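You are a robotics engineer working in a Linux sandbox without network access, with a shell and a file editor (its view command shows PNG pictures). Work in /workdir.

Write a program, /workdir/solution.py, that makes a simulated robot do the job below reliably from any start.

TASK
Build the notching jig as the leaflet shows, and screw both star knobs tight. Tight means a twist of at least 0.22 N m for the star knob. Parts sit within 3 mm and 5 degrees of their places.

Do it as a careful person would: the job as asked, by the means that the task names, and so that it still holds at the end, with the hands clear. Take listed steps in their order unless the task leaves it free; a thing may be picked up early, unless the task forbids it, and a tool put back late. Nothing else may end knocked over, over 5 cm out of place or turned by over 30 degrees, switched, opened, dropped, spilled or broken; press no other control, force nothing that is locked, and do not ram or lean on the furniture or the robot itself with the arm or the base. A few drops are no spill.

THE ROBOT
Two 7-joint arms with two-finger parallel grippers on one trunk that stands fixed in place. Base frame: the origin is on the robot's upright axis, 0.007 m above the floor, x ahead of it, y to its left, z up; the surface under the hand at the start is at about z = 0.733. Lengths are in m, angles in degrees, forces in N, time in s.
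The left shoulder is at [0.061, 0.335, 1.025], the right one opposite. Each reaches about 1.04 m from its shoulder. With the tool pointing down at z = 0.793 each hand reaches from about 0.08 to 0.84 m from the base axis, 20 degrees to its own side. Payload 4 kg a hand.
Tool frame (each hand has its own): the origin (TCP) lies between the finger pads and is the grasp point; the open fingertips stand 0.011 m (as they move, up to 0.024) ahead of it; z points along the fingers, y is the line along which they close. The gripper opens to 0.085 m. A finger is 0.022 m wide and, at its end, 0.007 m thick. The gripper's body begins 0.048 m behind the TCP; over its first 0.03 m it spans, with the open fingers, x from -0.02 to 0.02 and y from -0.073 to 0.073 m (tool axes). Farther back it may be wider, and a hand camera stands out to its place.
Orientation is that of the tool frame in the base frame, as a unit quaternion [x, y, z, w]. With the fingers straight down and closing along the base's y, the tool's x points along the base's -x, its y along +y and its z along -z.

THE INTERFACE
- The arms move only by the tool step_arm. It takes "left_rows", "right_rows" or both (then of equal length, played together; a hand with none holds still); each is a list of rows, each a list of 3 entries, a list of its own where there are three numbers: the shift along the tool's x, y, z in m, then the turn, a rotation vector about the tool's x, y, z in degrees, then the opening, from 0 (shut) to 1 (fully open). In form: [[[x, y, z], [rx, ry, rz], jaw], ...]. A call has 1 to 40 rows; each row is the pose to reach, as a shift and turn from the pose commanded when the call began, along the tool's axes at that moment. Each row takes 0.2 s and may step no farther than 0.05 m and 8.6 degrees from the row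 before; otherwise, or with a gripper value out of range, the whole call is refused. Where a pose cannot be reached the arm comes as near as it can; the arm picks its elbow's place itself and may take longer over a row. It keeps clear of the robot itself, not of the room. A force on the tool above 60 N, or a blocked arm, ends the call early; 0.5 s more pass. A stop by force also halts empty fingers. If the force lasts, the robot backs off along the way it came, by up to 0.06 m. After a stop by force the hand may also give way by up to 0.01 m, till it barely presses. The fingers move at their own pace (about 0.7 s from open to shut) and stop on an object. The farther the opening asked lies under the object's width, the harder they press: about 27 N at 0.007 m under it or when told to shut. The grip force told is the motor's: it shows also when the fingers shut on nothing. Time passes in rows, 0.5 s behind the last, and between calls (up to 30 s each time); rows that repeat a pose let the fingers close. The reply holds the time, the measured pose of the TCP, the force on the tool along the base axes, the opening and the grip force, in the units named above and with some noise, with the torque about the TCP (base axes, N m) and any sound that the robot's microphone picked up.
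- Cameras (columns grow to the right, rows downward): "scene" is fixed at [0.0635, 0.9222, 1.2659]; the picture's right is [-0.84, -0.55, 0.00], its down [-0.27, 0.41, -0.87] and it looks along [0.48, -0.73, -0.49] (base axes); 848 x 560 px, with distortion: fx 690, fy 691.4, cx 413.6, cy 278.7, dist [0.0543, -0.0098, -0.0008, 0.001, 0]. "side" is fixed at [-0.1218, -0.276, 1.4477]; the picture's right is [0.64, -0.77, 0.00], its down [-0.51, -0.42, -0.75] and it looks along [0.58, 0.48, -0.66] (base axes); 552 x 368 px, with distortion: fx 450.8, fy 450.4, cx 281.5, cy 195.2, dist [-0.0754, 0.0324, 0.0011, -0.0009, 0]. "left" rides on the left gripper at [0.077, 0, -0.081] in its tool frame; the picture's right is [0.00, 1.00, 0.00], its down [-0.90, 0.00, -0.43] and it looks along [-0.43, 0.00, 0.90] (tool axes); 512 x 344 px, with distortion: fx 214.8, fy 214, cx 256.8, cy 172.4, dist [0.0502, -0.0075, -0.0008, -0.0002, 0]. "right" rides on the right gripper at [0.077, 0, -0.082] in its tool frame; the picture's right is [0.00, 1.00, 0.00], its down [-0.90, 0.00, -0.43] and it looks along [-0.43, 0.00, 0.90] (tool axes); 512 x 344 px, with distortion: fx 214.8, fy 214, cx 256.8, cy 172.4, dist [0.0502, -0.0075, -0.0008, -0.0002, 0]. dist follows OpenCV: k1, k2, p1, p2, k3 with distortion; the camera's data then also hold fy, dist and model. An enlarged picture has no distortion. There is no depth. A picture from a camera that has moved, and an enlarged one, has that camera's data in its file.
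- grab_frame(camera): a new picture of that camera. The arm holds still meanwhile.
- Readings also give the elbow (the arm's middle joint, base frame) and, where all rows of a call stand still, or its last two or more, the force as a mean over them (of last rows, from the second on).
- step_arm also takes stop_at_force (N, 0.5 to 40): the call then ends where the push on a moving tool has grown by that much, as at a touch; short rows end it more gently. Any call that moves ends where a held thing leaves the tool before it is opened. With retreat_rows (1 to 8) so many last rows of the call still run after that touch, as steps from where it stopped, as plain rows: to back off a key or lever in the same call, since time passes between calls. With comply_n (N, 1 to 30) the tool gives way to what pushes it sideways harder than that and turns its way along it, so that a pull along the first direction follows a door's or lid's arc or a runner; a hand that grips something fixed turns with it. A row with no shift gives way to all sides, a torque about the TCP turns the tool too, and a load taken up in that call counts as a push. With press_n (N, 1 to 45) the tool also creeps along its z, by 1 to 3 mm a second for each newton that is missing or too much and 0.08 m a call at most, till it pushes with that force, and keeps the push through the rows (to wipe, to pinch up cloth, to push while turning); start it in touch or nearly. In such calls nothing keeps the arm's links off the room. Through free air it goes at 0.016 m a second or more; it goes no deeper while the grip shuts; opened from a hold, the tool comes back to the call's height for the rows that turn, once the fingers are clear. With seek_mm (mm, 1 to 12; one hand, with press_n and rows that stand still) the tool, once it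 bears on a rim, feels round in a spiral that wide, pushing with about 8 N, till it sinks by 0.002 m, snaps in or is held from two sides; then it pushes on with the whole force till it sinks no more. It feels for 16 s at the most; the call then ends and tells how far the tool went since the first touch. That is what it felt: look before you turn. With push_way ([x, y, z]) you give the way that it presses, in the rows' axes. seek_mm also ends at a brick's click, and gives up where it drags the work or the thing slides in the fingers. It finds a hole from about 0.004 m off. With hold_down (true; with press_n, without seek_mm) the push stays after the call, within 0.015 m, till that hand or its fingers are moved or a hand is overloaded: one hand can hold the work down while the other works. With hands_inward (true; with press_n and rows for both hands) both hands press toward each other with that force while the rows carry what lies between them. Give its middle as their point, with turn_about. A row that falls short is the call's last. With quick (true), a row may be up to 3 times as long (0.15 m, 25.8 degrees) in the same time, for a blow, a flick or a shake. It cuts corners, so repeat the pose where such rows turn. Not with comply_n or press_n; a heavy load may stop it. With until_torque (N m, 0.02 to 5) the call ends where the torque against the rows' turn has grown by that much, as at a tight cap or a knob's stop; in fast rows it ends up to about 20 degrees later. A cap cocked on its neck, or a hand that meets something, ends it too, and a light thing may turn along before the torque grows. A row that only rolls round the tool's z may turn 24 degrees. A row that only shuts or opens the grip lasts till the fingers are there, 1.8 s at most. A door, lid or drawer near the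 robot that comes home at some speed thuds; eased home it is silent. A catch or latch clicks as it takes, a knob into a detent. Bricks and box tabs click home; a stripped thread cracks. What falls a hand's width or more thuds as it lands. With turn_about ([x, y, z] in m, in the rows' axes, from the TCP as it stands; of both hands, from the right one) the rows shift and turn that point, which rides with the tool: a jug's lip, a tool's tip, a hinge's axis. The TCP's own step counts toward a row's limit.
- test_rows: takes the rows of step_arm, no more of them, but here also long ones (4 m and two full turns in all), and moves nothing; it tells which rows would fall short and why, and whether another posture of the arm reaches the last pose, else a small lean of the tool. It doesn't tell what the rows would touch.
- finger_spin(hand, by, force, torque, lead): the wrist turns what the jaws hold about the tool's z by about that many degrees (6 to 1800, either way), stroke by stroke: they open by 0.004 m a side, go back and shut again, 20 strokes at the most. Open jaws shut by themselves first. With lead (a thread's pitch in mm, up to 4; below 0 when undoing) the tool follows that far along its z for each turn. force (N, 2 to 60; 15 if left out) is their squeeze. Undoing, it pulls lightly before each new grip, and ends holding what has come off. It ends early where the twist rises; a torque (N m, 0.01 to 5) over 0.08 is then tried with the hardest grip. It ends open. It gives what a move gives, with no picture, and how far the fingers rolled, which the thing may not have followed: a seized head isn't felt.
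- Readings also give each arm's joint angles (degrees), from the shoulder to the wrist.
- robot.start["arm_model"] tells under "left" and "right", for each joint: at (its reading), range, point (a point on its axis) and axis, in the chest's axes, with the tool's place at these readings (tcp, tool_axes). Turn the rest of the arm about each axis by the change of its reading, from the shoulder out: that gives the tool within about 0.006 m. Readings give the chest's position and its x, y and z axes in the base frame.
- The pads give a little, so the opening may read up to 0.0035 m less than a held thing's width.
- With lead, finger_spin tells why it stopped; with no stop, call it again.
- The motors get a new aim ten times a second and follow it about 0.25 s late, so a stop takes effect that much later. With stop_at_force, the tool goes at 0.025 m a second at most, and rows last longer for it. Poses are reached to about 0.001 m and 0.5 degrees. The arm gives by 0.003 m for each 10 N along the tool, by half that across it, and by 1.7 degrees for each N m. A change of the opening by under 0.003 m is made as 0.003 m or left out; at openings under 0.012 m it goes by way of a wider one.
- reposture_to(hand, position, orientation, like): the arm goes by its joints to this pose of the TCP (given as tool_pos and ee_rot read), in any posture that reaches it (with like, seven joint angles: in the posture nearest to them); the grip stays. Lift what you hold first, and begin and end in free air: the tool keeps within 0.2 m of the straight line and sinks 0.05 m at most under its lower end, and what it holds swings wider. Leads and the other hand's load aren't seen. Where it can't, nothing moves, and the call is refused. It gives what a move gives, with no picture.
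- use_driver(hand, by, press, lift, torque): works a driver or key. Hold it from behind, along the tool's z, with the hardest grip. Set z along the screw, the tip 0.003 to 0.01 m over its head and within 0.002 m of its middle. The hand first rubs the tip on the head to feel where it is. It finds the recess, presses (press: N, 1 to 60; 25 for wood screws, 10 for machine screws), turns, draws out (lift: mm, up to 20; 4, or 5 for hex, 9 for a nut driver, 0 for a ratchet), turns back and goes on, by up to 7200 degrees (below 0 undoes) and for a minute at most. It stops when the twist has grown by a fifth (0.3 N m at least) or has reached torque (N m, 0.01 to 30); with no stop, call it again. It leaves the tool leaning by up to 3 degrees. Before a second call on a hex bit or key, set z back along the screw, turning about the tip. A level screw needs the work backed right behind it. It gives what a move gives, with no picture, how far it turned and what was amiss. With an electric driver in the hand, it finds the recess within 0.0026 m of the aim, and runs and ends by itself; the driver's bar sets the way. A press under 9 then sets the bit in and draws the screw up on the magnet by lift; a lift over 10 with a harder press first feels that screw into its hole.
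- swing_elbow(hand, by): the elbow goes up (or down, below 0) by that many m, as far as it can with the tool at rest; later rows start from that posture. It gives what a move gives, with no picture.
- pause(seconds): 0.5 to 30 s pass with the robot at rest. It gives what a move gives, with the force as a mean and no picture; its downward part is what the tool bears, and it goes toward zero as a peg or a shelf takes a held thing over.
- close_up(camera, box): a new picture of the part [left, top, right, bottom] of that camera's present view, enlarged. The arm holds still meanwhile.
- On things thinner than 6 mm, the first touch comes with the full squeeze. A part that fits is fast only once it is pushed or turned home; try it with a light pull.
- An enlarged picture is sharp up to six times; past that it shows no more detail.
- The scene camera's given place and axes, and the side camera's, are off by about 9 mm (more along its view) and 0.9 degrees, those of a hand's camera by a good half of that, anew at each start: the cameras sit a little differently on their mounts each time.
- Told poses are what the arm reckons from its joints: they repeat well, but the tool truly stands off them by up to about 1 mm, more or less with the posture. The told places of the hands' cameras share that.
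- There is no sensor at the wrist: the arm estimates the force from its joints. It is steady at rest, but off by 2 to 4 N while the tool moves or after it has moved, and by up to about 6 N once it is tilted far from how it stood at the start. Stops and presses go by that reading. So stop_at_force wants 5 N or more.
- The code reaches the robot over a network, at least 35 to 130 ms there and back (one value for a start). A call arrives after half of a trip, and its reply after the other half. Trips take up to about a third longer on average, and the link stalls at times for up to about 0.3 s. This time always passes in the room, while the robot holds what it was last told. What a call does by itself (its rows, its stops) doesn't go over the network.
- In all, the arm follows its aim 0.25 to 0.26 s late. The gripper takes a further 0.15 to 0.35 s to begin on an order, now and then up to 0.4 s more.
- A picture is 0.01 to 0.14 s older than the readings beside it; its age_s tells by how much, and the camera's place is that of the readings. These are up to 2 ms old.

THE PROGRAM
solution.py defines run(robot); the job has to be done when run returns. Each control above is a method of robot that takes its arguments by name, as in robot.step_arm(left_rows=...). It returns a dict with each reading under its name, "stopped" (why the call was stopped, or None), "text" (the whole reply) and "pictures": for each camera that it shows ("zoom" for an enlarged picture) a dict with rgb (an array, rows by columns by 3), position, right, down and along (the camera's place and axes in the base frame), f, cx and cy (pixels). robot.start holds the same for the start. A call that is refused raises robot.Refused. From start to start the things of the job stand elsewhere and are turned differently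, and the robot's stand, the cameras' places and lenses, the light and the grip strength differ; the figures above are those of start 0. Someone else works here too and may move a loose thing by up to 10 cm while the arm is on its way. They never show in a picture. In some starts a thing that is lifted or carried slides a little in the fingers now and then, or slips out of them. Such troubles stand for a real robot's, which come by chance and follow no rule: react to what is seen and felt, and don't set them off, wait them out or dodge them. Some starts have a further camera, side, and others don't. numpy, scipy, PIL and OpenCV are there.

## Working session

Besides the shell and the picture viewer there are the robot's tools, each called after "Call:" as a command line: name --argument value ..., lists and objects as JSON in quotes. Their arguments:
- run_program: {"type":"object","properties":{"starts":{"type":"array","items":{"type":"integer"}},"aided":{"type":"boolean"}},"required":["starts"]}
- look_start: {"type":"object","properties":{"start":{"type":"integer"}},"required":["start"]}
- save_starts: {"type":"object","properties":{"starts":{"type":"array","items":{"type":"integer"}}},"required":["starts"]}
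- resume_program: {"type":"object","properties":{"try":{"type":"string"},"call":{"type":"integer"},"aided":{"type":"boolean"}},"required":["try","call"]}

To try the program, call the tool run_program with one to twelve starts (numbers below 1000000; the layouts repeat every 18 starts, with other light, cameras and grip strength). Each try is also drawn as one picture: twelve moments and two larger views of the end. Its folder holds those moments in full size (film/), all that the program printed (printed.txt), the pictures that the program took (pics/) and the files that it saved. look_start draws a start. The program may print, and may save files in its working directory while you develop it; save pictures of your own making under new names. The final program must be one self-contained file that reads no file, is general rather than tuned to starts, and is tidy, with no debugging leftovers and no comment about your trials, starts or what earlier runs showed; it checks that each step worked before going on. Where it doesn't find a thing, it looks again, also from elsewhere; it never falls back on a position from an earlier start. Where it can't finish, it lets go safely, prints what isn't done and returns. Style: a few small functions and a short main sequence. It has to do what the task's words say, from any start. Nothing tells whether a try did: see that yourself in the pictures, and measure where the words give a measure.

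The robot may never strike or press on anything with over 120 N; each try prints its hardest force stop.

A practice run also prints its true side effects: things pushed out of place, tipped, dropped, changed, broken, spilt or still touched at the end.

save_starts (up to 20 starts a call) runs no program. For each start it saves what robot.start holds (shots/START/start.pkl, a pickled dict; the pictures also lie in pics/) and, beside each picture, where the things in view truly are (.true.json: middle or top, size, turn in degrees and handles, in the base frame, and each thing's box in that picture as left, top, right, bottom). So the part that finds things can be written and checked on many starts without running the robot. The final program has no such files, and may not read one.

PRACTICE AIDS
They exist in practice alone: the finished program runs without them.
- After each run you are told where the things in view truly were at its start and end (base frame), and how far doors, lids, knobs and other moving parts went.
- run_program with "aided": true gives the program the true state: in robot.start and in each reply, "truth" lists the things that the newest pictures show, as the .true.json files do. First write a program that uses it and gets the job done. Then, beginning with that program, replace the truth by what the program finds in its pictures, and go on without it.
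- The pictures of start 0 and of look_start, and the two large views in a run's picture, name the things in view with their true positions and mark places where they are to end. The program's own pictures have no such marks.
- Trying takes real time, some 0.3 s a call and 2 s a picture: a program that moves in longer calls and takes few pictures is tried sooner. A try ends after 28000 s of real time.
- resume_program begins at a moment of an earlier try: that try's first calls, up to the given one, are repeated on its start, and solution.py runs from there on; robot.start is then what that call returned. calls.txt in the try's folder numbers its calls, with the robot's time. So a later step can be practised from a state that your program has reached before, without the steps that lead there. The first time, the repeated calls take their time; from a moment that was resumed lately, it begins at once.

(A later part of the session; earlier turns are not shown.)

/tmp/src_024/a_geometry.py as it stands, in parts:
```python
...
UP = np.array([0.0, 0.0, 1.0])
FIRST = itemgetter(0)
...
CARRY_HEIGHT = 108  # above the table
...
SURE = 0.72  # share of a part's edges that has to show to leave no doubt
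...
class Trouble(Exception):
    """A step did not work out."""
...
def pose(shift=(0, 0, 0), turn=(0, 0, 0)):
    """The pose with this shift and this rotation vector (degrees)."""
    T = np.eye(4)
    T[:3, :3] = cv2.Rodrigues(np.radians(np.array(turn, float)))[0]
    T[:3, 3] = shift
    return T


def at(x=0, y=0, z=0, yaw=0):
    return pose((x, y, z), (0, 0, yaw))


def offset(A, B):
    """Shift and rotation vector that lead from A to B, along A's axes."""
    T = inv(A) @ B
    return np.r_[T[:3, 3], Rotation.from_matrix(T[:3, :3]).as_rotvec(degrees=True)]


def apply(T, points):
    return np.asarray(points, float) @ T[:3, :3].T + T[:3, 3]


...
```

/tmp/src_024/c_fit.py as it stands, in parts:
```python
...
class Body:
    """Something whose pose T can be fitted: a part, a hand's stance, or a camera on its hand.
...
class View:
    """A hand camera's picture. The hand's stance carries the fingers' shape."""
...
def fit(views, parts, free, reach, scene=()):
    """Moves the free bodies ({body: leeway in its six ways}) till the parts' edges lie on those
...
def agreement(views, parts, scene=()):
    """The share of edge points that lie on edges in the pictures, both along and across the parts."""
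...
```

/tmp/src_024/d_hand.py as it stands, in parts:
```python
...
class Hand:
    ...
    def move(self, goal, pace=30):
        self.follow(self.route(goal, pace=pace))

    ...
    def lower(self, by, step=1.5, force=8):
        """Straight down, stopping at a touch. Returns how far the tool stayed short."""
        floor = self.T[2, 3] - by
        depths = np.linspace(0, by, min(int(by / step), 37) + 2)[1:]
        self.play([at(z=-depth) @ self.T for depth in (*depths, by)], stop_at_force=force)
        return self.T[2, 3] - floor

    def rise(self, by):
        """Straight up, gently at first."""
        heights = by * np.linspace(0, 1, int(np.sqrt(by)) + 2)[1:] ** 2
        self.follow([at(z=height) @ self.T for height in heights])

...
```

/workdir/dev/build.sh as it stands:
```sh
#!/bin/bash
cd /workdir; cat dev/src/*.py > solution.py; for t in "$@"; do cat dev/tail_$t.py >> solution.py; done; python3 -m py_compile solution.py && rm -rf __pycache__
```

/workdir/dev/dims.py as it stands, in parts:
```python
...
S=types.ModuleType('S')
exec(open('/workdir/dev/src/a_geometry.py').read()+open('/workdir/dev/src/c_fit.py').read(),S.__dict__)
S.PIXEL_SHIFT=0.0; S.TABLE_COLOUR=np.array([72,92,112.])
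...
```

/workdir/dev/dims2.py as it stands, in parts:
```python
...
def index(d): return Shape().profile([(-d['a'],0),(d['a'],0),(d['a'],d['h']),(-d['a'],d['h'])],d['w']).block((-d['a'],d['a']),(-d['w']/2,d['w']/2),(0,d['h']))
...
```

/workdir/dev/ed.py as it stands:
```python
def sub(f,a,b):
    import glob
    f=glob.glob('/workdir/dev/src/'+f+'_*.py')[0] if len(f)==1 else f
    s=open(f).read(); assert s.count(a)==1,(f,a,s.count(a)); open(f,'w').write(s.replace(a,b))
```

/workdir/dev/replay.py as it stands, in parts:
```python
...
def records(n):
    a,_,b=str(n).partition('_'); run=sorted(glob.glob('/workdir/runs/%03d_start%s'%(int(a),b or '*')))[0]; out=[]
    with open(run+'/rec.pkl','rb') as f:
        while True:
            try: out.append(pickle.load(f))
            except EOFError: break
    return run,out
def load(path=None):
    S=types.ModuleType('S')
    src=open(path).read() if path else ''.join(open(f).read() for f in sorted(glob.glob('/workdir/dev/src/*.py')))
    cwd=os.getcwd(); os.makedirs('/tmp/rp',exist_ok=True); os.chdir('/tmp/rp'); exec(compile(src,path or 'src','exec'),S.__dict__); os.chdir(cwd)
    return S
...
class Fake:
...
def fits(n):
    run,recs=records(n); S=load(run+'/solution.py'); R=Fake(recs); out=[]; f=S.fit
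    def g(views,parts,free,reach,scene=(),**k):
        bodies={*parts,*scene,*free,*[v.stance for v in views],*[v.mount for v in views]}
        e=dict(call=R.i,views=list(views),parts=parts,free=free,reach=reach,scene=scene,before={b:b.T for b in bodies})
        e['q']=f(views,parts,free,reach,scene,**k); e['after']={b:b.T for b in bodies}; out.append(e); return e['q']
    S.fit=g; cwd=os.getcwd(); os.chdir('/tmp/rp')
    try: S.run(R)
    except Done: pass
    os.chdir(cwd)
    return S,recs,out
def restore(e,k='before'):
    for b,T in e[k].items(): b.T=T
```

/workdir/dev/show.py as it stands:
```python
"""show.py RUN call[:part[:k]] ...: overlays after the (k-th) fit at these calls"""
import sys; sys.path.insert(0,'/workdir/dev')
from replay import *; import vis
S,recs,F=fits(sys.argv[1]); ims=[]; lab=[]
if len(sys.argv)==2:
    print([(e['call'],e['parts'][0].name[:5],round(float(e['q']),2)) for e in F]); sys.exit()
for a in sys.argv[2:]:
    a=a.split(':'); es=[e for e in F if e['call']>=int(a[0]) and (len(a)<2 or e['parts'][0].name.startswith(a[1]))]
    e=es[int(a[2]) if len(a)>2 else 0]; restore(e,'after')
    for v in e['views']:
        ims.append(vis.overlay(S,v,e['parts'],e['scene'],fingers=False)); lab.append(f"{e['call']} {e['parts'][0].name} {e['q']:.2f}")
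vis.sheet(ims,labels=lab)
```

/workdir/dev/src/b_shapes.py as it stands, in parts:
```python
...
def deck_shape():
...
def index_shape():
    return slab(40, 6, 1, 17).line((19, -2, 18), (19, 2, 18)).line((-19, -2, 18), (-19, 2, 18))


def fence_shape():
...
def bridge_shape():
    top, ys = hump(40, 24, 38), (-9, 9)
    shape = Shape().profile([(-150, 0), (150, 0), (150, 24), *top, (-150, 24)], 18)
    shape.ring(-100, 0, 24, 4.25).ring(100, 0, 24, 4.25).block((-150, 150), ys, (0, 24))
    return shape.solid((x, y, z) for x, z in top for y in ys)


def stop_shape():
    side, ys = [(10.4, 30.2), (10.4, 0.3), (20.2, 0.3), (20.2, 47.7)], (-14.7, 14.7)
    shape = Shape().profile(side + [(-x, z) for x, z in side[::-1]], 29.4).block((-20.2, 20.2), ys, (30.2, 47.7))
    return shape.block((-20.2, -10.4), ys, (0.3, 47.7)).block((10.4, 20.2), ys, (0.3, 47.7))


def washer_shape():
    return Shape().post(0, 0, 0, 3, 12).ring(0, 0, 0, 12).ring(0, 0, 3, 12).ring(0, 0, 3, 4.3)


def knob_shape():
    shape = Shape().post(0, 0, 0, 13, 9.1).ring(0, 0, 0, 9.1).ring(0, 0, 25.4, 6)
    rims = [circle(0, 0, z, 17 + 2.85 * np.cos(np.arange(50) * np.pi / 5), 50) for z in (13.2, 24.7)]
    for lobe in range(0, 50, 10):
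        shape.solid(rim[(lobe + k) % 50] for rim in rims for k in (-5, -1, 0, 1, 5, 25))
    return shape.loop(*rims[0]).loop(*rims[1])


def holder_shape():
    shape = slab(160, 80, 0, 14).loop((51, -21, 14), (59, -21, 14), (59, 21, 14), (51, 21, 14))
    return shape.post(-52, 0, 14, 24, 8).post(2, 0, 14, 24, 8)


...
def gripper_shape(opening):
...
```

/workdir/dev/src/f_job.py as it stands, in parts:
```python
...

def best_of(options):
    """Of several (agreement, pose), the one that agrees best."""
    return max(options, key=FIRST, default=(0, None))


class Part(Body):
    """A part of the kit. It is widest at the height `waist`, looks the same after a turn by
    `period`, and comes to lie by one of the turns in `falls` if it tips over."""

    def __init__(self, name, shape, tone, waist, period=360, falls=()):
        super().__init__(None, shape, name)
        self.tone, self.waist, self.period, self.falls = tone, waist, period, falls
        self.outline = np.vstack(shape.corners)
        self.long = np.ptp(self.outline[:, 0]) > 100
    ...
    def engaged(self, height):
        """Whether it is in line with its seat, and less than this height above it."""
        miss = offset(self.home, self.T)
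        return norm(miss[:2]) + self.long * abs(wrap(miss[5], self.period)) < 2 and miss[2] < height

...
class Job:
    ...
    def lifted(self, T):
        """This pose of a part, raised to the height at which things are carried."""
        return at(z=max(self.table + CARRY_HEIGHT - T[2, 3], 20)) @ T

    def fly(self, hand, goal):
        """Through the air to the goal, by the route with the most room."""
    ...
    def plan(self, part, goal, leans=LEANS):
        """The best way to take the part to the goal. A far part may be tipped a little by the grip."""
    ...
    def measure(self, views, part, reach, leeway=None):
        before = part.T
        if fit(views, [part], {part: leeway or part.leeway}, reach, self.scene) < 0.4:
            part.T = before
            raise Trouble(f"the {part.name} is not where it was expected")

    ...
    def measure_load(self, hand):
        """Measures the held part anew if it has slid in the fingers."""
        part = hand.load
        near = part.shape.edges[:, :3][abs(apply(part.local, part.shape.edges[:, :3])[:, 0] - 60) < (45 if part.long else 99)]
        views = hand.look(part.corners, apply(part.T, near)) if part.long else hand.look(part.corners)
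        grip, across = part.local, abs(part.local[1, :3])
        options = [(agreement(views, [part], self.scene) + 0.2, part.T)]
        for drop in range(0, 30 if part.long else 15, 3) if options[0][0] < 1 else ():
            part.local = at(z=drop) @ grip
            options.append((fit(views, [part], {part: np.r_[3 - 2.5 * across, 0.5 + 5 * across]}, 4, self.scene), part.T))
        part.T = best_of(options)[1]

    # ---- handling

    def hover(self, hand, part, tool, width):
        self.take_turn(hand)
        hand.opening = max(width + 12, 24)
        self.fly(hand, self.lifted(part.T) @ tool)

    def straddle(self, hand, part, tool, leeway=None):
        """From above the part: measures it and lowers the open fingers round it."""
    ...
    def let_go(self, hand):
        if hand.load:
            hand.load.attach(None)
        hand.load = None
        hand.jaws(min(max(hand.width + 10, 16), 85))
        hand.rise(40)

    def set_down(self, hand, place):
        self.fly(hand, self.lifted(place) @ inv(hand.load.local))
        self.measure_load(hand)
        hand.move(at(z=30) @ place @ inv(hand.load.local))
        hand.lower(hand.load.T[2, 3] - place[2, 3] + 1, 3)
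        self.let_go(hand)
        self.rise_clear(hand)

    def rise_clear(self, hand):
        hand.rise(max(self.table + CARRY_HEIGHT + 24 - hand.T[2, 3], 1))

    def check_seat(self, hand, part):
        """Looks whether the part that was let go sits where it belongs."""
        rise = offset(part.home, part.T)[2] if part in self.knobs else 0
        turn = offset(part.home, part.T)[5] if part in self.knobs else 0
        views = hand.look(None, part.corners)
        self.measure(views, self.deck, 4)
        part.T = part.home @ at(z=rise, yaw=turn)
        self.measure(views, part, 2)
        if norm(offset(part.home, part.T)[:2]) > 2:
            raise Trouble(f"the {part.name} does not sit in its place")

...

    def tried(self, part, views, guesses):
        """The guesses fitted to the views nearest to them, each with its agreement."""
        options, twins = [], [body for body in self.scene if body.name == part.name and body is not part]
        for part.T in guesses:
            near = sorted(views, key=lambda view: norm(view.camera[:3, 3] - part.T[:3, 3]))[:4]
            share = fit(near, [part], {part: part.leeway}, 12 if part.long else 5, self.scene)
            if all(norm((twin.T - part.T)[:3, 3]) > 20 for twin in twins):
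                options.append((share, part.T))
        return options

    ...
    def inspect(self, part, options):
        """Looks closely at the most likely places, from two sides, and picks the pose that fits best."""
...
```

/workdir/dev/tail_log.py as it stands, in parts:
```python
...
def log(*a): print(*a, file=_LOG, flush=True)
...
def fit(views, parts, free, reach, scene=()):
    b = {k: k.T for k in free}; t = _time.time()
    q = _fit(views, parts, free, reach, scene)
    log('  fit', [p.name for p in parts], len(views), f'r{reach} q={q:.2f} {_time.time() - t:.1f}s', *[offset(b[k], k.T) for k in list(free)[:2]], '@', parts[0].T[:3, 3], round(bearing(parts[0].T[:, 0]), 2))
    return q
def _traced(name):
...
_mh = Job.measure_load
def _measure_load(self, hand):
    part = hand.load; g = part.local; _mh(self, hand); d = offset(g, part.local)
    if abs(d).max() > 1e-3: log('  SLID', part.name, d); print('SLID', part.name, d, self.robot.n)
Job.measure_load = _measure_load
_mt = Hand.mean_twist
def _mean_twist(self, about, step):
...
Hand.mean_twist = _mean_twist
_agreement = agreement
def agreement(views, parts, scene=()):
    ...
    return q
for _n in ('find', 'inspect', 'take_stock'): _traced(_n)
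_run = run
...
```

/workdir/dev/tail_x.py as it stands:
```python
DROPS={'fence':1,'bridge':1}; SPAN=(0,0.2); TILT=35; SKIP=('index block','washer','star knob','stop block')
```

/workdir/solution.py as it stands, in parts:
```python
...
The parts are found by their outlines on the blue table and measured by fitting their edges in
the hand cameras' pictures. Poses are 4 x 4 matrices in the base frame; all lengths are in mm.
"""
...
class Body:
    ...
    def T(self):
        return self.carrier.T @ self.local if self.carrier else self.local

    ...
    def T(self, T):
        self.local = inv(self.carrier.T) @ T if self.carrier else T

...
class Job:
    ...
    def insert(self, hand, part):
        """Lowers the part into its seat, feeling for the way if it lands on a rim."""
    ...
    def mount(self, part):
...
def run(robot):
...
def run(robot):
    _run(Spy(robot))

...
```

View /workdir/pics/a.png

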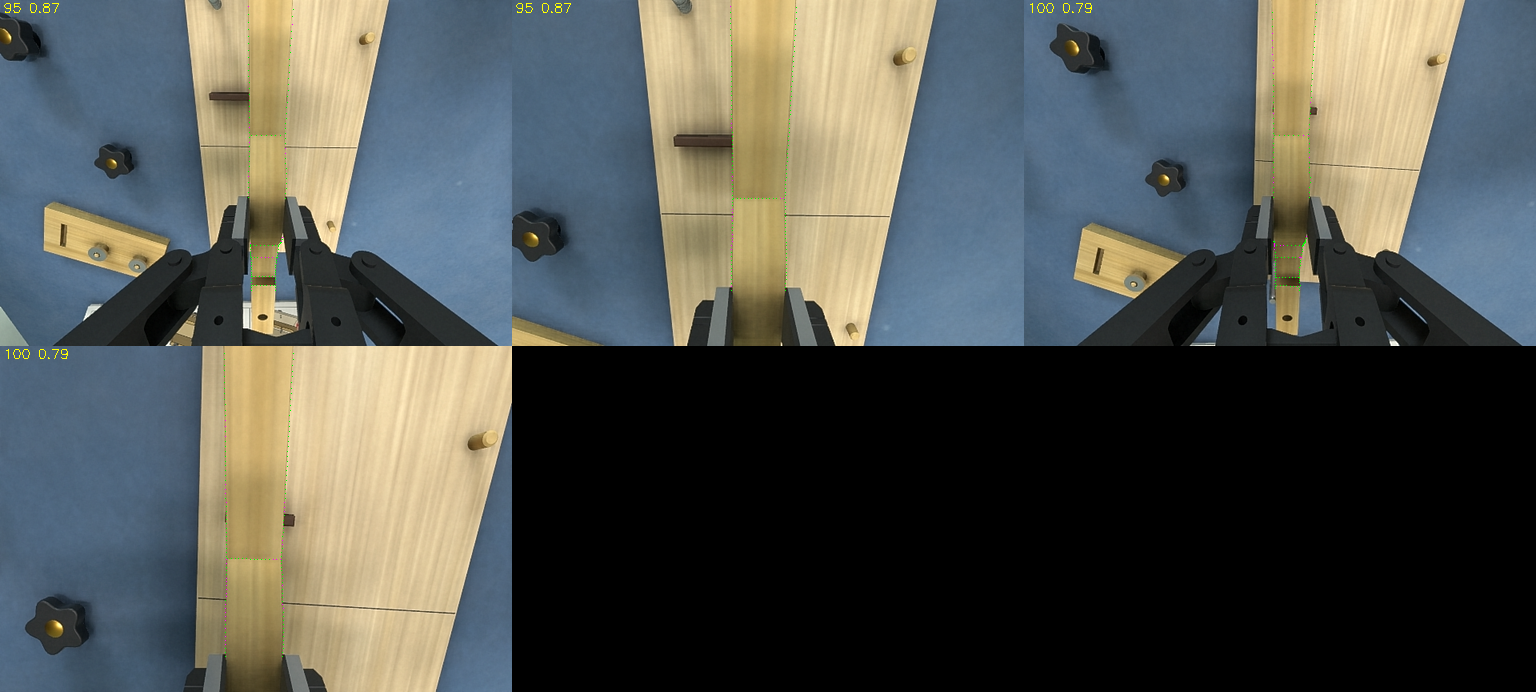

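```bash
cd /workdir && python3 dev/show.py 25_25 153:fence 316:bridge 2>&1 | tail -1 | cut -c1-100; grep "fit \['deck'\] 4 r2" runs/025_start25/log.txt | cut -c1-200
```

```text
OK bridge
  fit ['deck'] 4 r2 q=0.92 0.1s [ 0.01  0.01 -0.04 -0.01  0.02  0.03] [-0.17 -0.06 -0.03 -0.    0.04 -0.02] @ [388.64 218.29 732.2 ] -179.98
  fit ['deck'] 4 r2 q=0.97 0.1s [ 0.13 -0.07 -0.25  0.04  0.04 -0.55] [-0.43  0.27  0.33  0.07 -0.08  0.52] @ [389.06 216.93 732.11] -179.93
```

View /workdir/pics/a.png

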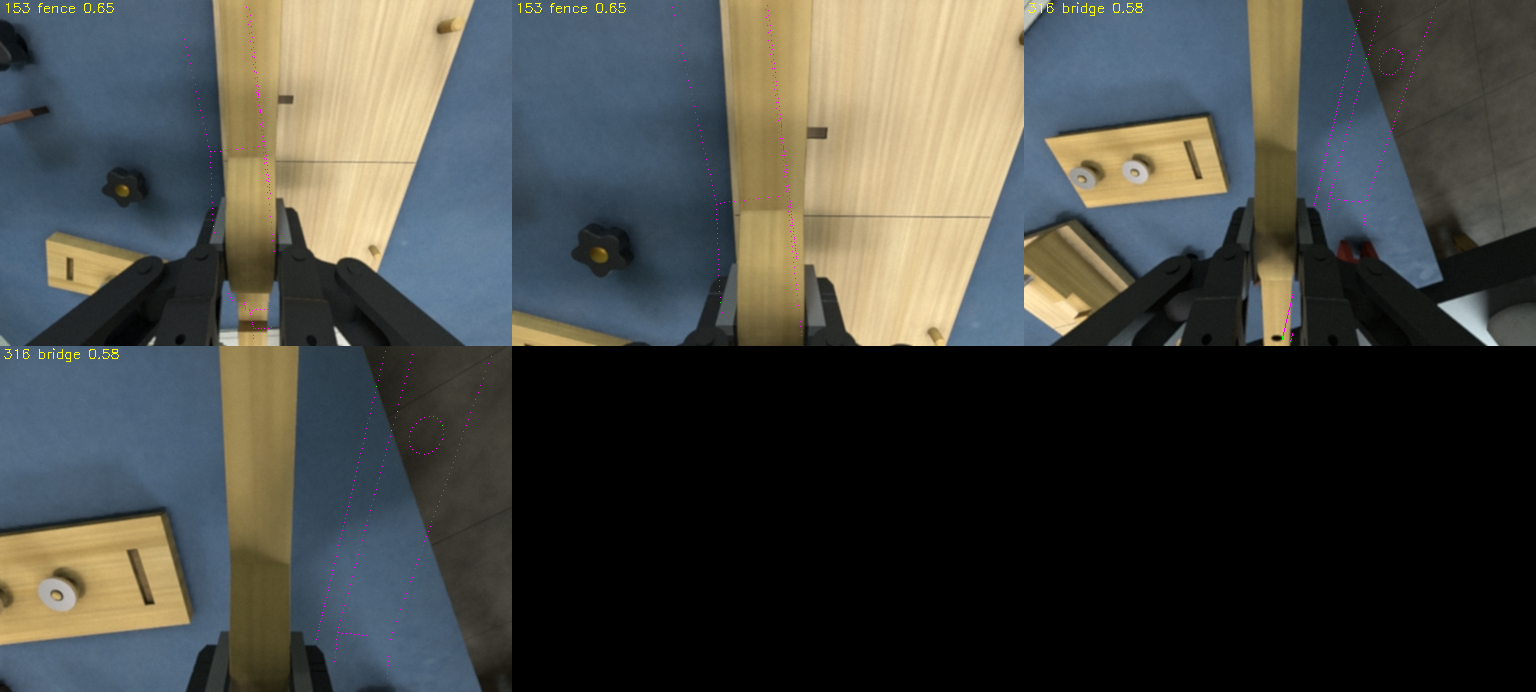

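```bash
cd /workdir && sed -i "s/    for b,T in e\[k\].items(): b.T=T/    for b,T in e[k].items(): b.carrier=None; b.T=T/" dev/replay.py && cat > dev/loads.py <<'EOF'
"""collects every measure_load of the given runs into dev/loads.pkl"""
import sys,io,contextlib; sys.path.insert(0,'/workdir/dev')
from replay import *
out=[]
for d in sys.argv[1:]:
    n=os.path.basename(d).replace('start',''); run,recs=records(n); S=load(run+'/solution.py'); R=Fake(recs); f=S.Job.measure_load
    def g(job,hand):
        p=hand.load; g0=p.local; i=R.i; f(job,hand)
        if not p.long and abs(g0-p.local).max()<1e-3: return
        rs=[recs[k][2] for k in range(i+1,R.i+1)]
        tr=[t for t in rs[0].get('truth',[]) if p.name.split()[0] in t['name'] and np.linalg.norm(np.array(t['centre'])*1000-p.T[:3,3])<70]
        out.append(dict(run=n,call=R.i,name=p.name,before=g0,after=p.local,hand=hand.T,mount=hand.mount.T,width=hand.width,pics=[r['pictures']['zoom'] for r in rs],
            scene=[(b.name,b.T) for b in job.scene if b is not p and b.name!='leaflet'],truth=tr[0] if tr else None))
    S.Job.measure_load=g; os.chdir('/tmp/rp')
    with contextlib.redirect_stdout(io.StringIO()):
        try: S.run(R)
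        except (Done,AssertionError,S.Trouble): pass
pickle.dump(out,open('/workdir/dev/loads%s.pkl'%os.environ.get('K',''),'wb')); print(len(out))
EOF
(K=1 python3 dev/loads.py runs/021* runs/025* runs/024_start{18,19,22,25} & K=2 python3 dev/loads.py runs/022* runs/024_start{23,29}; wait) 2>&1 | tail -5
```

```text
Still running in the background as job /tmp/bash_jobs.1000/f28a3a52a16f (pid 5127).
```

```bash
cd /workdir && cat > dev/loadtest.py <<'EOF'
import sys; sys.path.insert(0,'/workdir/dev')
from replay import *
S=load(); np.set_printoptions(precision=1,suppress=True,linewidth=200)
shapes={'deck':S.deck_shape(),'washer holder':S.holder_shape(),'index block':S.index_shape(),'fence':S.fence_shape(),'washer':S.washer_shape(),'star knob':S.knob_shape(),'stop block':S.stop_shape(),'bridge':S.bridge_shape()}
CASES=[c for f in sorted(glob.glob('/workdir/dev/loads*.pkl')) for c in pickle.load(open(f,'rb'))]
def case(c):
    st=S.Body(c['hand'],S.gripper_shape(c['width'])); m=S.Body(c['mount'])
    views=[S.View(p,st,m) for p in c['pics']]; p=S.Body(c['hand']@c['before'],shapes[c['name']],c['name'])
    return views,p,[S.Body(T,shapes[n]) for n,T in c['scene']]
EOF
top -b -n1 | head -12; free -g
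```

```text
top - 04:24:20 up  5:48,  0 users,  load average: 1.02, 1.35, 1.14
Tasks: 86 total, 2 running, 84 sleep, 0 d-sleep, 0 stopped, 0 zombie
%Cpu(s): 47.6 us,  2.4 sy,  0.0 ni, 42.9 id,  0.0 wa,  0.0 hi,  0.0 si,  7.1 st 
MiB Mem :   3984.7 total,   2546.6 free,   1061.4 used,    615.9 buff/cache     
MiB Swap:      0.0 total,      0.0 free,      0.0 used.   2923.4 avail Mem 

  PID USER      PR  NI    VIRT    RES    SHR S  %CPU  %MEM     TIME+ COMMAND
 5133 agent     20   0 1169764 715196  51748 R  94.1  17.5   9:48.30 python3.13
    1 root      10 -10   65808  13732   9960 S   0.0   0.3   1:17.47 process_a+
    2 root      20   0       0      0      0 S   0.0   0.0   0:00.00 kthreadd
    3 root      20   0       0      0      0 S   0.0   0.0   0:00.00 pool_work+
    4 root       0 -20       0      0      0 I   0.0   0.0   0:00.00 kworker/R+
               total        used        free      shared  buff/cache   available
Mem:               3           1           2           0           0           2
Swap:              0           0           0
```

```bash
cd /workdir && cat /tmp/bash_jobs.1000/f28a3a52a16f/stdout; cat > /tmp/t.py <<'EOF'
import sys; sys.path.insert(0,'/workdir/dev')
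from loadtest import *
H={'fence':31,'bridge':19}
for c in CASES:
    if c['name'] not in H: continue
    views,p,scene=case(c); T0=p.T
    if T0[2,2]<.9: continue
    q0=S.agreement(views,[p],scene)
    if q0>.8: continue
    t=c['truth']; mid=S.at(z=H[c['name']])
    tr=(S.apply(np.linalg.inv(T0@mid),np.array(t['centre'])*1000)[[0,2]],t['tilt'],round((t['foot_top_z'][1]-t['foot_top_z'][0])*1000)) if t else ''
    def show(T): return S.offset(T0@mid,T@mid)[[0,2,4]]
    o=[]
    for d in np.arange(0,30,.5): p.T=S.at(z=-d)@T0; o.append((S.agreement(views,[p],scene),p.T))
    q1,T1=S.best_of(o); p.T=T1; q2=S.fit(views,[p],{p:(3,.5,3,.5,5,.5)},1,scene); T2=p.T; o=[]
    for d in range(0,30,3): p.T=S.at(z=-d)@T0; o.append((S.fit(views,[p],{p:(3,.5,3,.5,5,.5)},4,scene),p.T))
    q3,T3=S.best_of(o)
    print(c['run'][1:],c['call'],c['name'][0],f'{q0:.2f}','true',*tr,f'grid {q1:.2f}',show(T1)[1].round(1),f'fine {q2:.2f}',show(T2),f'wide {q3:.2f}',show(T3))
EOF
python3 /tmp/t.py | sed -E 's/ +/ /g; s/\[ /[/g; s/ \]/]/g'
```

```text
53
64
21_1 76 f 0.17 true [0.3 -9.9] 0 62 grid 0.82 -10.0 fine 0.90 [0.2 -9.6 0.1] wide 0.90 [0.3 -9.4 0.1]
21_1 513 b 0.66 true [-0.6 0.2] 0 39 grid 0.66 0.0 fine 0.73 [-0.7 1.1 0.] wide 0.72 [-0.7 1.1 0.]
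21_2 83 f 0.75 true [1. 0.1] 0 63 grid 0.75 0.0 fine 0.81 [0.2 -0. 0.1] wide 0.74 [0.4 -3.3 -3.]
21_2 520 b 0.18 true [0.1 -4.2] 0 38 grid 0.67 -4.5 fine 0.72 [0.2 -4.4 0.1] wide 0.73 [0.2 -4.1 0.3]
21_2 525 b 0.66 true [0.4 -0.] 0 38 grid 0.66 0.0 fine 0.67 [0.2 0.3 -0.] wide 0.60 [1.5 2.3 -1.4]
21_3 75 f 0.70 true [-0.2 0.5] 1 63 grid 0.70 0.0 fine 0.83 [0.2 0.9 -0.2] wide 0.78 [-0.7 -2.6 3.9]
21_3 80 f 0.71 true [-0.1 1.] 1 64 grid 0.71 0.0 fine 0.84 [0.3 1. -0.3] wide 0.76 [-0.8 -3.1 4.3]
21_3 503 b 0.65 true [-0.1 0.4] 1 40 grid 0.65 0.0 fine 0.65 [0.1 0. -0.1] wide 0.67 [0.2 -0.1 -0.]
21_3 508 b 0.46 true [-0.2 0.2] 0 39 grid 0.46 0.0 fine 0.53 [-0.5 1.1 0.6] wide 0.58 [-0.5 1.1 0.6]
21_4 74 f 0.72 true [0. 0.6] 1 64 grid 0.77 -1.0 fine 0.79 [0.1 0.1 -0.7] wide 0.79 [0. -0.5 -0.3]
21_4 79 f 0.71 true [-0.1 0.6] 1 63 grid 0.75 -0.5 fine 0.75 [-0. -0.8 0.1] wide 0.76 [-0.8 -3.1 3.7]
21_4 483 b 0.21 true [0.1 -2.9] 1 40 grid 0.78 -2.5 fine 0.72 [0.5 -3.2 -0.4] wide 0.75 [0.6 -3.1 -0.3]
21_4 488 b 0.65 true [-0.1 0.2] 0 38 grid 0.65 0.0 fine 0.70 [-0. -0. -0.2] wide 0.69 [0.8 -0.4 0.]
21_5 81 f 0.55 true [0.4 0.1] 0 62 grid 0.55 0.0 fine 0.84 [-0.7 -0.2 0.] wide 0.85 [-0.7 -0.2 0.1]
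21_5 86 f 0.80 true [0.3 -0.5] 0 63 grid 0.80 0.0 fine 0.80 [0. 0. 0.] wide 0.65 [2.9 4.4 -1.8]
21_5 509 b 0.68 true [-0.9 -0.4] 0 38 grid 0.72 -0.5 fine 0.70 [-0.1 -0.5 -0.2] wide 0.71 [-0.1 -0.4 -0.3]
21_5 514 b 0.73 true [-0.8 -0.6] 0 40 grid 0.73 0.0 fine 0.60 [0.3 -0.3 0.5] wide 0.67 [-0.4 -0.7 0.9]
21_6 96 f 0.78 true [0.4 0.7] 1 63 grid 0.78 0.0 fine 0.83 [-0.2 -0.2 0.1] wide 0.65 [3. 5.8 -2.9]
21_6 479 b 0.06 true [-1.1 -9.9] 1 42 grid 0.73 -10.0 fine 0.83 [0.2 -10.1 -0.8] wide 0.84 [0.3 -10.1 -0.8]
21_6 484 b 0.58 true [-0.9 0.1] 1 41 grid 0.58 -0.5 fine 0.61 [-0.1 -0.1 0.5] wide 0.55 [-2.5 3.1 1.9]
25_25 148 f 0.41 true [-1.2 0.8] 0 63 grid 0.41 0.0 fine 0.86 [-1.2 -0.3 -0.2] wide 0.89 [-1.2 -0.3 -0.2]
25_25 153 f 0.05 true [0.6 -5.7] 1 64 grid 0.70 -7.0 fine 0.71 [-0.3 -7.4 0.6] wide 0.66 [3.1 1.6 1.]
25_25 316 b 0.09 true [1.7 -2.9] 0 40 grid 0.58 -4.0 fine 0.56 [-0.2 -4.1 0.1] wide 0.59 [0.7 -3.9 0.3]
25_25 338 b 0.64 true [0.8 -0.1] 0 41 grid 0.64 -0.0 fine 0.93 [0.3 0.3 -0.3] wide 0.93 [0.4 0.3 -0.3]
25_26 293 b 0.42 true [0.3 -1.1] 0 40 grid 0.82 -2.0 fine 0.90 [-0.1 -1.4 0.8] wide 0.92 [-0.1 -1.4 0.9]
25_26 322 b 0.63 true [1.1 0.3] 2 48 grid 0.68 -0.5 fine 0.96 [0.2 -0.7 1.] wide 0.96 [0.2 -0.7 1.]
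24_18 91 f 0.18 true grid 0.79 -3.5 fine 0.96 [-1.8 -4.9 0.7] wide 0.97 [-1.8 -4.9 0.7]
24_18 525 b 0.76 true grid 0.76 0.0 fine 0.76 [0.2 -0.1 -0.5] wide 0.79 [0.2 -0.1 -0.6]
24_19 95 f 0.56 true grid 0.56 0.0 fine 0.84 [-0.5 0.1 -0.2] wide 0.86 [-0.5 0. -0.2]
24_19 100 f 0.79 true grid 0.81 -0.5 fine 0.74 [1.5 1.8 -1.3] wide 0.79 [1.5 -0.7 -3.5]
24_19 499 b 0.78 true grid 0.89 -0.5 fine 0.95 [-0.3 0.1 -0.3] wide 0.95 [-0.3 0.1 -0.3]
24_19 504 b 0.78 true grid 0.94 -0.5 fine 0.94 [-0.2 -0. -0.4] wide 0.95 [-0.2 -0.3 -0.1]
24_22 87 f 0.44 true grid 0.44 -0.5 fine 0.75 [-0. -2. 2.5] wide 0.77 [-0. -2.2 2.7]
24_22 521 b 0.78 true grid 0.78 0.0 fine 0.81 [0.2 -0.2 -0.1] wide 0.82 [0.2 -0.2 -0.1]
24_22 526 b 0.67 true grid 0.67 0.0 fine 0.82 [0.2 0.3 -0.4] wide 0.82 [0.3 0.3 -0.4]
24_25 95 f 0.10 true grid 0.87 -26.5 fine 0.88 [0.4 -25.9 -0.] wide 0.89 [0.7 -25.2 -0.3]
24_25 100 f 0.48 true grid 0.49 -2.0 fine 0.61 [-0.5 -3.5 -0.1] wide 0.84 [0.2 -14.5 -6.8]
24_25 109 f 0.47 true grid 0.47 0.0 fine 0.56 [0.1 0.2 -1.4] wide 0.89 [1.1 -12.4 -9.4]
24_25 114 f 0.40 true grid 0.48 -1.5 fine 0.61 [-0.3 -1.5 -0.9] wide 0.84 [1. -12.6 -9.2]
24_25 125 f 0.27 true grid 0.48 -1.5 fine 0.60 [1.2 -3.9 -4.2] wide 0.95 [1.8 -9.5 -8.6]
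24_25 208 f 0.10 true grid 0.81 -5.5 fine 0.87 [-0.7 -6.4 0.5] wide 0.89 [-0.8 -6.6 0.6]
22_11 82 f 0.65 true [-0.2 0.1] 0 62 grid 0.65 0.0 fine 0.91 [-0.8 -0.6 0.] wide 0.91 [-0.8 -0.7 0.]
22_11 485 b 0.62 true [0.2 -0.5] 0 38 grid 0.62 0.0 fine 0.79 [0.6 -0.7 0.] wide 0.79 [0.7 -0.8 -0.]
22_11 490 b 0.78 true [0.1 -0.] 0 38 grid 0.78 0.0 fine 0.49 [-0.1 2. 1.4] wide 0.67 [-2.3 2.2 1.1]
22_12 75 f 0.76 true [0.3 -0.6] 0 64 grid 0.76 0.0 fine 0.81 [-0.2 -1.4 1.2] wide 0.86 [-0.2 -1.4 1.2]
22_12 80 f 0.71 true [-0.1 -0.1] 0 62 grid 0.71 0.0 fine 0.74 [-0.1 -1.4 1.] wide 0.80 [-0.2 -2. 1.6]
22_13 75 f 0.70 true [-0.3 -0.5] 0 63 grid 0.70 -0.0 fine 0.87 [-0.4 -4.3 3.2] wide 0.87 [-0.4 -4.5 3.4]
22_13 80 f 0.68 true [-0.4 -0.6] 0 63 grid 0.69 -1.0 fine 0.78 [-0.2 -1.1 0.9] wide 0.85 [-0.4 -4. 3.1]
22_13 487 b 0.74 true [1.9 0.2] 1 39 grid 0.74 0.0 fine 0.79 [0.8 -1.6 -0.3] wide 0.83 [0.8 -1.7 -0.]
22_15 560 b 0.73 true [0.2 0.2] 0 40 grid 0.73 0.0 fine 0.85 [-0. 0.4 -0.4] wide 0.85 [0. 0.4 -0.4]
22_17 107 f 0.64 true [0.4 -0.6] 1 65 grid 0.64 0.0 fine 0.88 [-0.7 -0.6 -0.1] wide 0.88 [-0.7 -0.6 -0.1]
22_17 549 b 0.67 true [0.1 0.1] 0 38 grid 0.67 0.0 fine 0.70 [0.1 -0.1 -0.1] wide 0.71 [0.2 -0.1 -0.1]
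22_17 554 b 0.74 true [-0.6 0.6] 0 39 grid 0.74 -0.0 fine 0.72 [0.2 0.1 0.] wide 0.75 [0.2 0.1 0.]
22_7 85 f 0.51 true [-0.7 0.2] 0 63 grid 0.51 0.0 fine 0.84 [-1.1 -0.4 -0.1] wide 0.84 [-1.2 -0.5 -0.1]
22_7 90 f 0.70 true [0.9 5.] 4 80 grid 0.70 -0.0 fine 0.70 [0. 0.1 0.] wide 0.70 [4.6 7.5 -2.5]
22_7 507 b 0.60 true [0.8 -0.] 0 38 grid 0.60 0.0 fine 0.64 [1. -0.6 -0.] wide 0.72 [1. -0.5 -0.]
22_7 512 b 0.64 true [1.3 -0.2] 0 38 grid 0.64 0.0 fine 0.78 [0.8 -0.3 0.] wide 0.80 [0.8 -0.3 0.]
22_8 552 b 0.80 true [0.4 0.1] 0 38 grid 0.81 -0.5 fine 0.86 [0.1 0.1 0.6] wide 0.86 [0. -0. 0.6]
22_9 80 f 0.06 true [0.2 -7.] 0 63 grid 0.75 -6.5 fine 0.91 [-0.4 -6.9 -0.2] wide 0.92 [-0.4 -7. -0.2]
22_9 485 b 0.77 true [0.1 -0.3] 0 40 grid 0.77 0.0 fine 0.78 [0.5 -0.5 -0.6] wide 0.80 [0.5 -3.8 3.]
24_23 85 f 0.16 true grid 0.82 -6.5 fine 0.82 [-0.3 -6.5 0.2] wide 0.83 [-0.3 -6.6 0.2]
24_23 90 f 0.70 true grid 0.71 -0.5 fine 0.67 [-0. 0.2 0.1] wide 0.56 [3.2 6.6 -2.6]
24_23 558 b 0.26 true grid 0.85 -4.5 fine 0.92 [-0.3 -3.2 -0.3] wide 0.92 [-0.3 -3.3 -0.3]
24_29 89 f 0.12 true grid 0.76 -3.0 fine 0.80 [-0.7 -3.6 0.2] wide 0.80 [-0.7 -3.6 0.1]
24_29 486 b 0.69 true grid 0.69 0.0 fine 0.71 [0.6 -0.6 -0.2] wide 0.71 [0.7 -0.6 -0.2]
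24_29 491 b 0.60 true grid 0.60 0.0 fine 0.54 [0.5 -0.5 -0.1] wide 0.59 [0.6 -0.6 -0.1]
```

```bash
cd /workdir && cat > /tmp/e1.py <<'EOF'
import sys; sys.path.insert(0,'/workdir/dev')
from ed import sub
s=open('/workdir/dev/src/f_job.py').read()
a=s.index("        grip, across = part.local"); b=s.index("    # ---- handling")
s=s[:a]+'''        return follow_slide(views, part, abs(part.local[1, :3]), self.scene)

'''+s[b:]
a=s.index("def best_of"); b=s.index("class Part(")
best=s[a:b]; s=s[:a]+s[b:]
open('/workdir/dev/src/f_job.py','w').write(s)
open('/workdir/dev/src/c_fit.py','a').write(best+'''def follow_slide(views, part, across, scene):
    """Follows a held part that has sunk, shifted or, least likely, turned between the pads
    (which face `across` it). Returns how well it agrees with the views then."""
    start, sunk = part.T, []
    for drop in np.arange(0, 30, 0.5):
        part.T = at(z=-drop) @ start
        sunk.append((agreement(views, [part], scene), part.T))
        if sunk[0][0] > 0.85:
            return sunk[0][0]
    options = [(sunk[0][0] + 0.15, start), best_of(sunk)]
    for reach, turn, handicap in ((1, 0, 0), (4, 5, 0.2)):
        part.T = best_of(sunk)[1]
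        options.append((fit(views, [part], {part: np.r_[3 - 2.5 * across, 0.03 + turn * across]}, reach, scene) - handicap, part.T))
    share, part.T = best_of(options)
    return share


''')
sub('f',"""        self.let_go(hand)
        self.rise_clear(hand)

    def rise_clear""","""        self.let_go(hand)
        part.T = place
        self.rise_clear(hand)

    def rise_clear""")
sub('f',"""        self.fly(hand, self.lifted(place) @ inv(hand.load.local))
        self.measure_load(hand)
        hand.move(at(z=30) @ place @ inv(hand.load.local))
        hand.lower(hand.load.T[2, 3] - place[2, 3] + 1, 3)""","""        part = hand.load
        self.fly(hand, self.lifted(place) @ inv(part.local))
        self.measure_load(hand)
        hand.move(at(z=30) @ place @ inv(part.local))
        hand.lower(part.T[2, 3] - place[2, 3] + 0.5, 3)""")
sub('f',"""        part.T = part.home @ at(z=rise, yaw=turn)
        self.measure(views, part, 2)
        if norm(offset(part.home, part.T)[:2]) > 2:""","""        guesses = [part.home @ at(z=rise, yaw=turn)] + [part.T] * part.long
        share, part.T = best_of(self.tried(part, views, guesses, 2))
        if share < 0.55 or not part.engaged(rise + 2):""")
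sub('f',"def tried(self, part, views, guesses):","def tried(self, part, views, guesses, reach=None):")
sub('f',"12 if part.long else 5, self.scene)","reach or (12 if part.long else 5), self.scene)")
EOF
python3 /tmp/e1.py; cat > /tmp/t.py <<'EOF'
import sys; sys.path.insert(0,'/workdir/dev')
from loadtest import *
H={'fence':31,'bridge':19,'index block':9,'washer':1.5,'star knob':12.7,'stop block':24}
for c in CASES:
    views,p,scene=case(c); T0=p.T
    q=S.follow_slide(views,p,abs(c['before'][1,:3]),scene)
    t=c['truth']; mid=S.at(z=H[c['name']]); o=S.offset(T0@mid,p.T@mid)
    tr=(S.apply(np.linalg.inv(T0@mid),np.array(t['centre'])*1000),t['tilt']) if t else ''
    if (t and abs(tr[0]-o[:3]).max()>1.5) or abs(o[3:]).max()>1 or q<.62: print(c['run'][1:],c['call'],c['name'][:3],f'{q:.2f}',o,'true',*tr)
EOF
python3 /tmp/t.py | sed -E 's/ +/ /g; s/\[ /[/g; s/ \]/]/g'
```

```text
21_1 452 sto 0.92 [-0. 0.5 1.2 -0. 0. 0.] true [-1.1 1.2 -0.5] 0
21_2 106 was 0.20 [0. 0. 0. 0. 0. -0.] true [-3. -1. 0.6] 4
21_2 491 sto 0.74 [0. -0.1 -2.5 1.9 0. -0.] true [-0.7 -0.5 -2.6] 2
21_2 525 bri 0.81 [0. -0. 0. 0. -0. 0.] true [0.4 -1.5 -0.] 0
21_3 508 bri 0.61 [0. 0. 0. -0. -0. 0.] true [-0.2 -0.6 0.2] 0
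21_5 477 sto 0.34 [-0. 0. 0. 0. -0. 0.] true [-0.5 -1.4 1.3] 14
21_5 481 sto 0.73 [-0. -0.1 -0.5 -3.6 0. -0.] true [-0.5 -0.3 -1.6] 4
25_25 117 fen 0.24 [0. 0. 0. -0. 0. 0.] true [-0.4 -7.6 0.6] 45
25_25 130 fen 0.98 [0. 0. 0. 0. 0. -0.] true [1.3 -0.5 1.9] 1
25_25 304 bri 0.92 [0.3 -0.5 -0. -0. -0. -0.] true [-1. -3.4 -0.] 45
25_25 316 bri 0.58 [-0.6 -0.1 -4.2 -0. -0. -0.] true [1.7 -0.1 -2.9] 0
24_22 207 sta 0.50 [0. 0. 0. 0. 0. -0.] true
24_25 109 fen 0.62 [0. 0. 0. -0. -0. -0.] true
24_25 114 fen 0.62 [-0.7 -0.3 -2.3 0. -0. -0.] true
24_25 125 fen 0.55 [0.4 -0.4 -0.1 -0. -0. -0.] true
22_13 333 sta 0.91 [0. 1.2 -2.4 -0. 0. -0.] true [-1.5 0.4 -0.8] 0
22_13 487 bri 0.89 [0. 0. 0. -0. 0. 0.] true [1.9 0.9 0.2] 1
22_13 492 bri 0.97 [-0. 0. 0. -0. -0. 0.] true [1.6 1.3 -0.6] 0
22_7 90 fen 0.85 [0. 0. -0. 0. -0. 0.] true [0.9 -0. 5.] 4
22_9 174 sta 0.29 [0. -0. 0. -0. 0. -0.] true [-1.4 -0.3 3.1] 1
22_9 323 sta 0.43 [-0. 0. 0. -0. 0. -0.] true [0.8 -2.6 4.1] 0
22_9 330 sta 0.48 [0. -0. -6.5 0. -0. 0.] true [-0.2 -2.9 5.4] 0
24_29 316 sta 0.35 [-0. 0. 0. -0. 0. 0.] true
```

```bash
cd /workdir && cat > /tmp/e1.py <<'EOF'
s=open('/workdir/dev/src/c_fit.py').read()
a=s.index("def follow_slide")
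s=s[:a]+'''def follow_slide(views, part, across, scene):
    """Follows a held part that has sunk, shifted or, least likely, turned between the pads,
    which face `across` it. Returns how well it agrees with the views then."""
    start, still, sunk = part.T, agreement(views, [part], scene), []
    if still > 0.85:
        return still
    for drop in np.arange(-6, 30, 0.5):
        part.T = at(z=-drop) @ start
        sunk.append((agreement(views, [part], scene), part.T))
    options = [(still + 0.15, start), best_of(sunk)]
    for part.T, reach, turn in ((options[1][1], 1, 0), (options[1][1], 4, 5), (start, 4, 0), (start, 4, 5), (start, 8, 5)):
        share = fit(views, [part], {part: np.r_[3 - 2.5 * across, 0.03 + turn * (across + 0.1)]}, reach, scene)
        options.append((share - 0.15 * (turn > 0), part.T))
    share, part.T = best_of(options)
    return share


'''
open('/workdir/dev/src/c_fit.py','w').write(s)
EOF
python3 /tmp/e1.py; python3 /tmp/t.py | sed -E 's/ +/ /g; s/\[ /[/g; s/ \]/]/g'
```

```text
21_1 452 sto 0.92 [-0. 0.5 1.2 -0. 0. 0.] true [-1.1 1.2 -0.5] 0
21_2 491 sto 0.78 [0. -0.1 -2.5 1.9 0. -0.2] true [-0.7 -0.5 -2.6] 2
21_2 525 bri 0.81 [0. -0. 0. 0. -0. 0.] true [0.4 -1.5 -0.] 0
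21_3 508 bri 0.61 [0. 0. 0. -0. -0. 0.] true [-0.2 -0.6 0.2] 0
21_5 477 sto 0.81 [-0. -1.3 2.3 -14.2 0.1 -0.2] true [-0.5 -1.4 1.3] 14
21_5 481 sto 0.77 [0. -0.1 -0.5 -3.6 0.1 -0.3] true [-0.5 -0.3 -1.6] 4
25_25 117 fen 0.84 [-0.4 -7.9 0.3 0.1 0.1 4.7] true [-0.4 -7.6 0.6] 45
25_25 130 fen 0.98 [0. 0. 0. 0. 0. -0.] true [1.3 -0.5 1.9] 1
25_25 304 bri 0.93 [0.3 -0.5 -0. -0. -0. -0.] true [-1. -3.4 -0.] 45
25_25 316 bri 0.58 [-0.5 -0.1 -4.2 -0. 0. -0.] true [1.7 -0.1 -2.9] 0
25_26 322 bri 0.81 [0.2 0.1 -0.7 -0.1 1. -0.2] true [1.1 -0.2 0.3] 2
24_25 109 fen 0.62 [0. 0. 0. -0. -0. -0.] true
24_25 114 fen 0.61 [-0.7 -0.3 -2.2 0. -0. -0.] true
24_25 125 fen 0.58 [0.5 -0.4 -0.1 -0. -0. -0.] true
22_13 333 sta 0.91 [0. 1.3 -2.4 -0. 0. -0.] true [-1.5 0.4 -0.8] 0
22_13 487 bri 0.89 [0. 0. 0. -0. 0. 0.] true [1.9 0.9 0.2] 1
22_13 492 bri 0.97 [-0. 0. 0. -0. -0. 0.] true [1.6 1.3 -0.6] 0
22_7 90 fen 0.85 [0. 0. -0. 0. -0. 0.] true [0.9 -0. 5.] 4
22_9 330 sta 0.93 [-0. -0.5 5.3 -0. 0. 0.] true [-0.2 -2.9 5.4] 0
```

```bash
cd /workdir && cat > /tmp/e1.py <<'EOF'
import sys; sys.path.insert(0,'/workdir/dev')
from ed import sub
sub('f','''        """It may shift and turn on the level top that it lies on."""
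        up = self.T[2, :3] ** 2
        return np.r_[10.1 - 10 * up, 0.05 + 10 * up]''','''        """Lying level, it may shift and turn on its ground; leaning, it may move in all ways."""
        up = self.T[2, :3] ** 2
        return np.r_[10.1 - 10 * up, 0.05 + 10 * up] if up.max() > 0.999 else np.full(6, 5.0)''')
sub('f',"""        leeway = np.minimum(part.leeway, (0.01 if part.long else 2, 2, 2, 5, 5, 0.01 if part is self.index else 5))
        fit(views, [part], {part: leeway}, 2, self.scene)""","""        across = abs(plan.tool[:3, 1])
        leeway = np.r_[0.01 + 2 * across, 5.05 - 5 * across] if part.long else (2, 2, 2, 5, 5, 0.01 if part is self.index else 5)
        fit(views, [part], {part: np.minimum(part.leeway, leeway)}, 2, self.scene)""")
sub('f',"hand.rise(self.table + CARRY_HEIGHT - part.T[2, 3])","hand.rise((self.lifted(part.T) - part.T)[2, 3])")
sub('f',"""        return self.inspect(part, options + self.tried(part, views, tops))""","""        options += self.tried(part, views, tops)
        if part.long and best_of(options)[0] < SURE:
            options += self.tried(part, views, [leant(T, tilt) for _, T in options for tilt in (-14, -5, 5, 14)])
        return self.inspect(part, options)""")
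sub('a',"def offset(A, B):",'''def leant(T, tilt):
    """A long part's pose with one of its ends propped up."""
    raised = T[:3, 3] + UP * 150 * abs(np.sin(np.radians(tilt)))
    return pose(raised, tilt * np.cross(UP, T[:3, 0])) @ at(*-T[:3, 3]) @ T


def offset(A, B):''')
sub('f',"""        hand.move(part.home @ at(z=part.entry + 5) @ inv(part.local))
        self.measure_load(hand)
""","""        hand.move(part.home @ at(z=part.entry + 5) @ inv(part.local))
        if self.measure_load(hand) < 0.45:
            raise Trouble(f"the {part.name} has shifted in the fingers")
""")
EOF
python3 /tmp/e1.py
python3 - <<'EOF'
s=open('/workdir/dev/tail_log.py').read()
s=s.replace("    log('  fit',","    import sys\n    if sys._getframe(1).f_code.co_name == 'follow_slide' or (sys._getframe(1).f_code.co_name == 'tried' and reach > 2): return q\n    log('  fit',")
s=s[:s.index("_agreement = agreement")]+s[s.index("for _n in ('find',"):]
s=s.replace("g = part.local; _mh(self, hand);","g = part.local; q = _mh(self, hand); log('  held', part.name, round(q, 2));").replace("log('  SLID', part.name, d); print('SLID', part.name, d, self.robot.n)","log('  SLID', part.name, d)\n    if abs(d).max() > 2: print('SLID', part.name, round(abs(d).max()), end='; ')\n    return q")
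s=s.replace("for _n in ('find', 'inspect', 'take_stock'): _traced(_n)","""for _n in ('inspect', 'take_stock', 'pass_over', 'search'): _traced(_n)
_tr = Job.tried
def _tried(self, part, views, guesses, reach=None):
    o = _tr(self, part, views, guesses, reach)
    if o and not reach and (len(o) > 4 or best_of(o)[0] < SURE or len(views) < 4):
        log('  tried', part.name, len(o), *[f'{q:.2f}{T[:3, 3].round()}{T[2, :3]}' for q, T in sorted(o, key=FIRST, reverse=True)[:2]])
    return o
Job.tried = _tried""")
open('/workdir/dev/tail_log.py','w').write(s)
EOF
echo "DROPS={'fence':1,'bridge':2,'index block':2,'stop block':2,'washer':2,'star knob':2}; SPAN=(0.2,1); TILT=0; SKIP=()" > dev/tail_x.py; dev/build.sh log drop x
```

```text
(no output)
```

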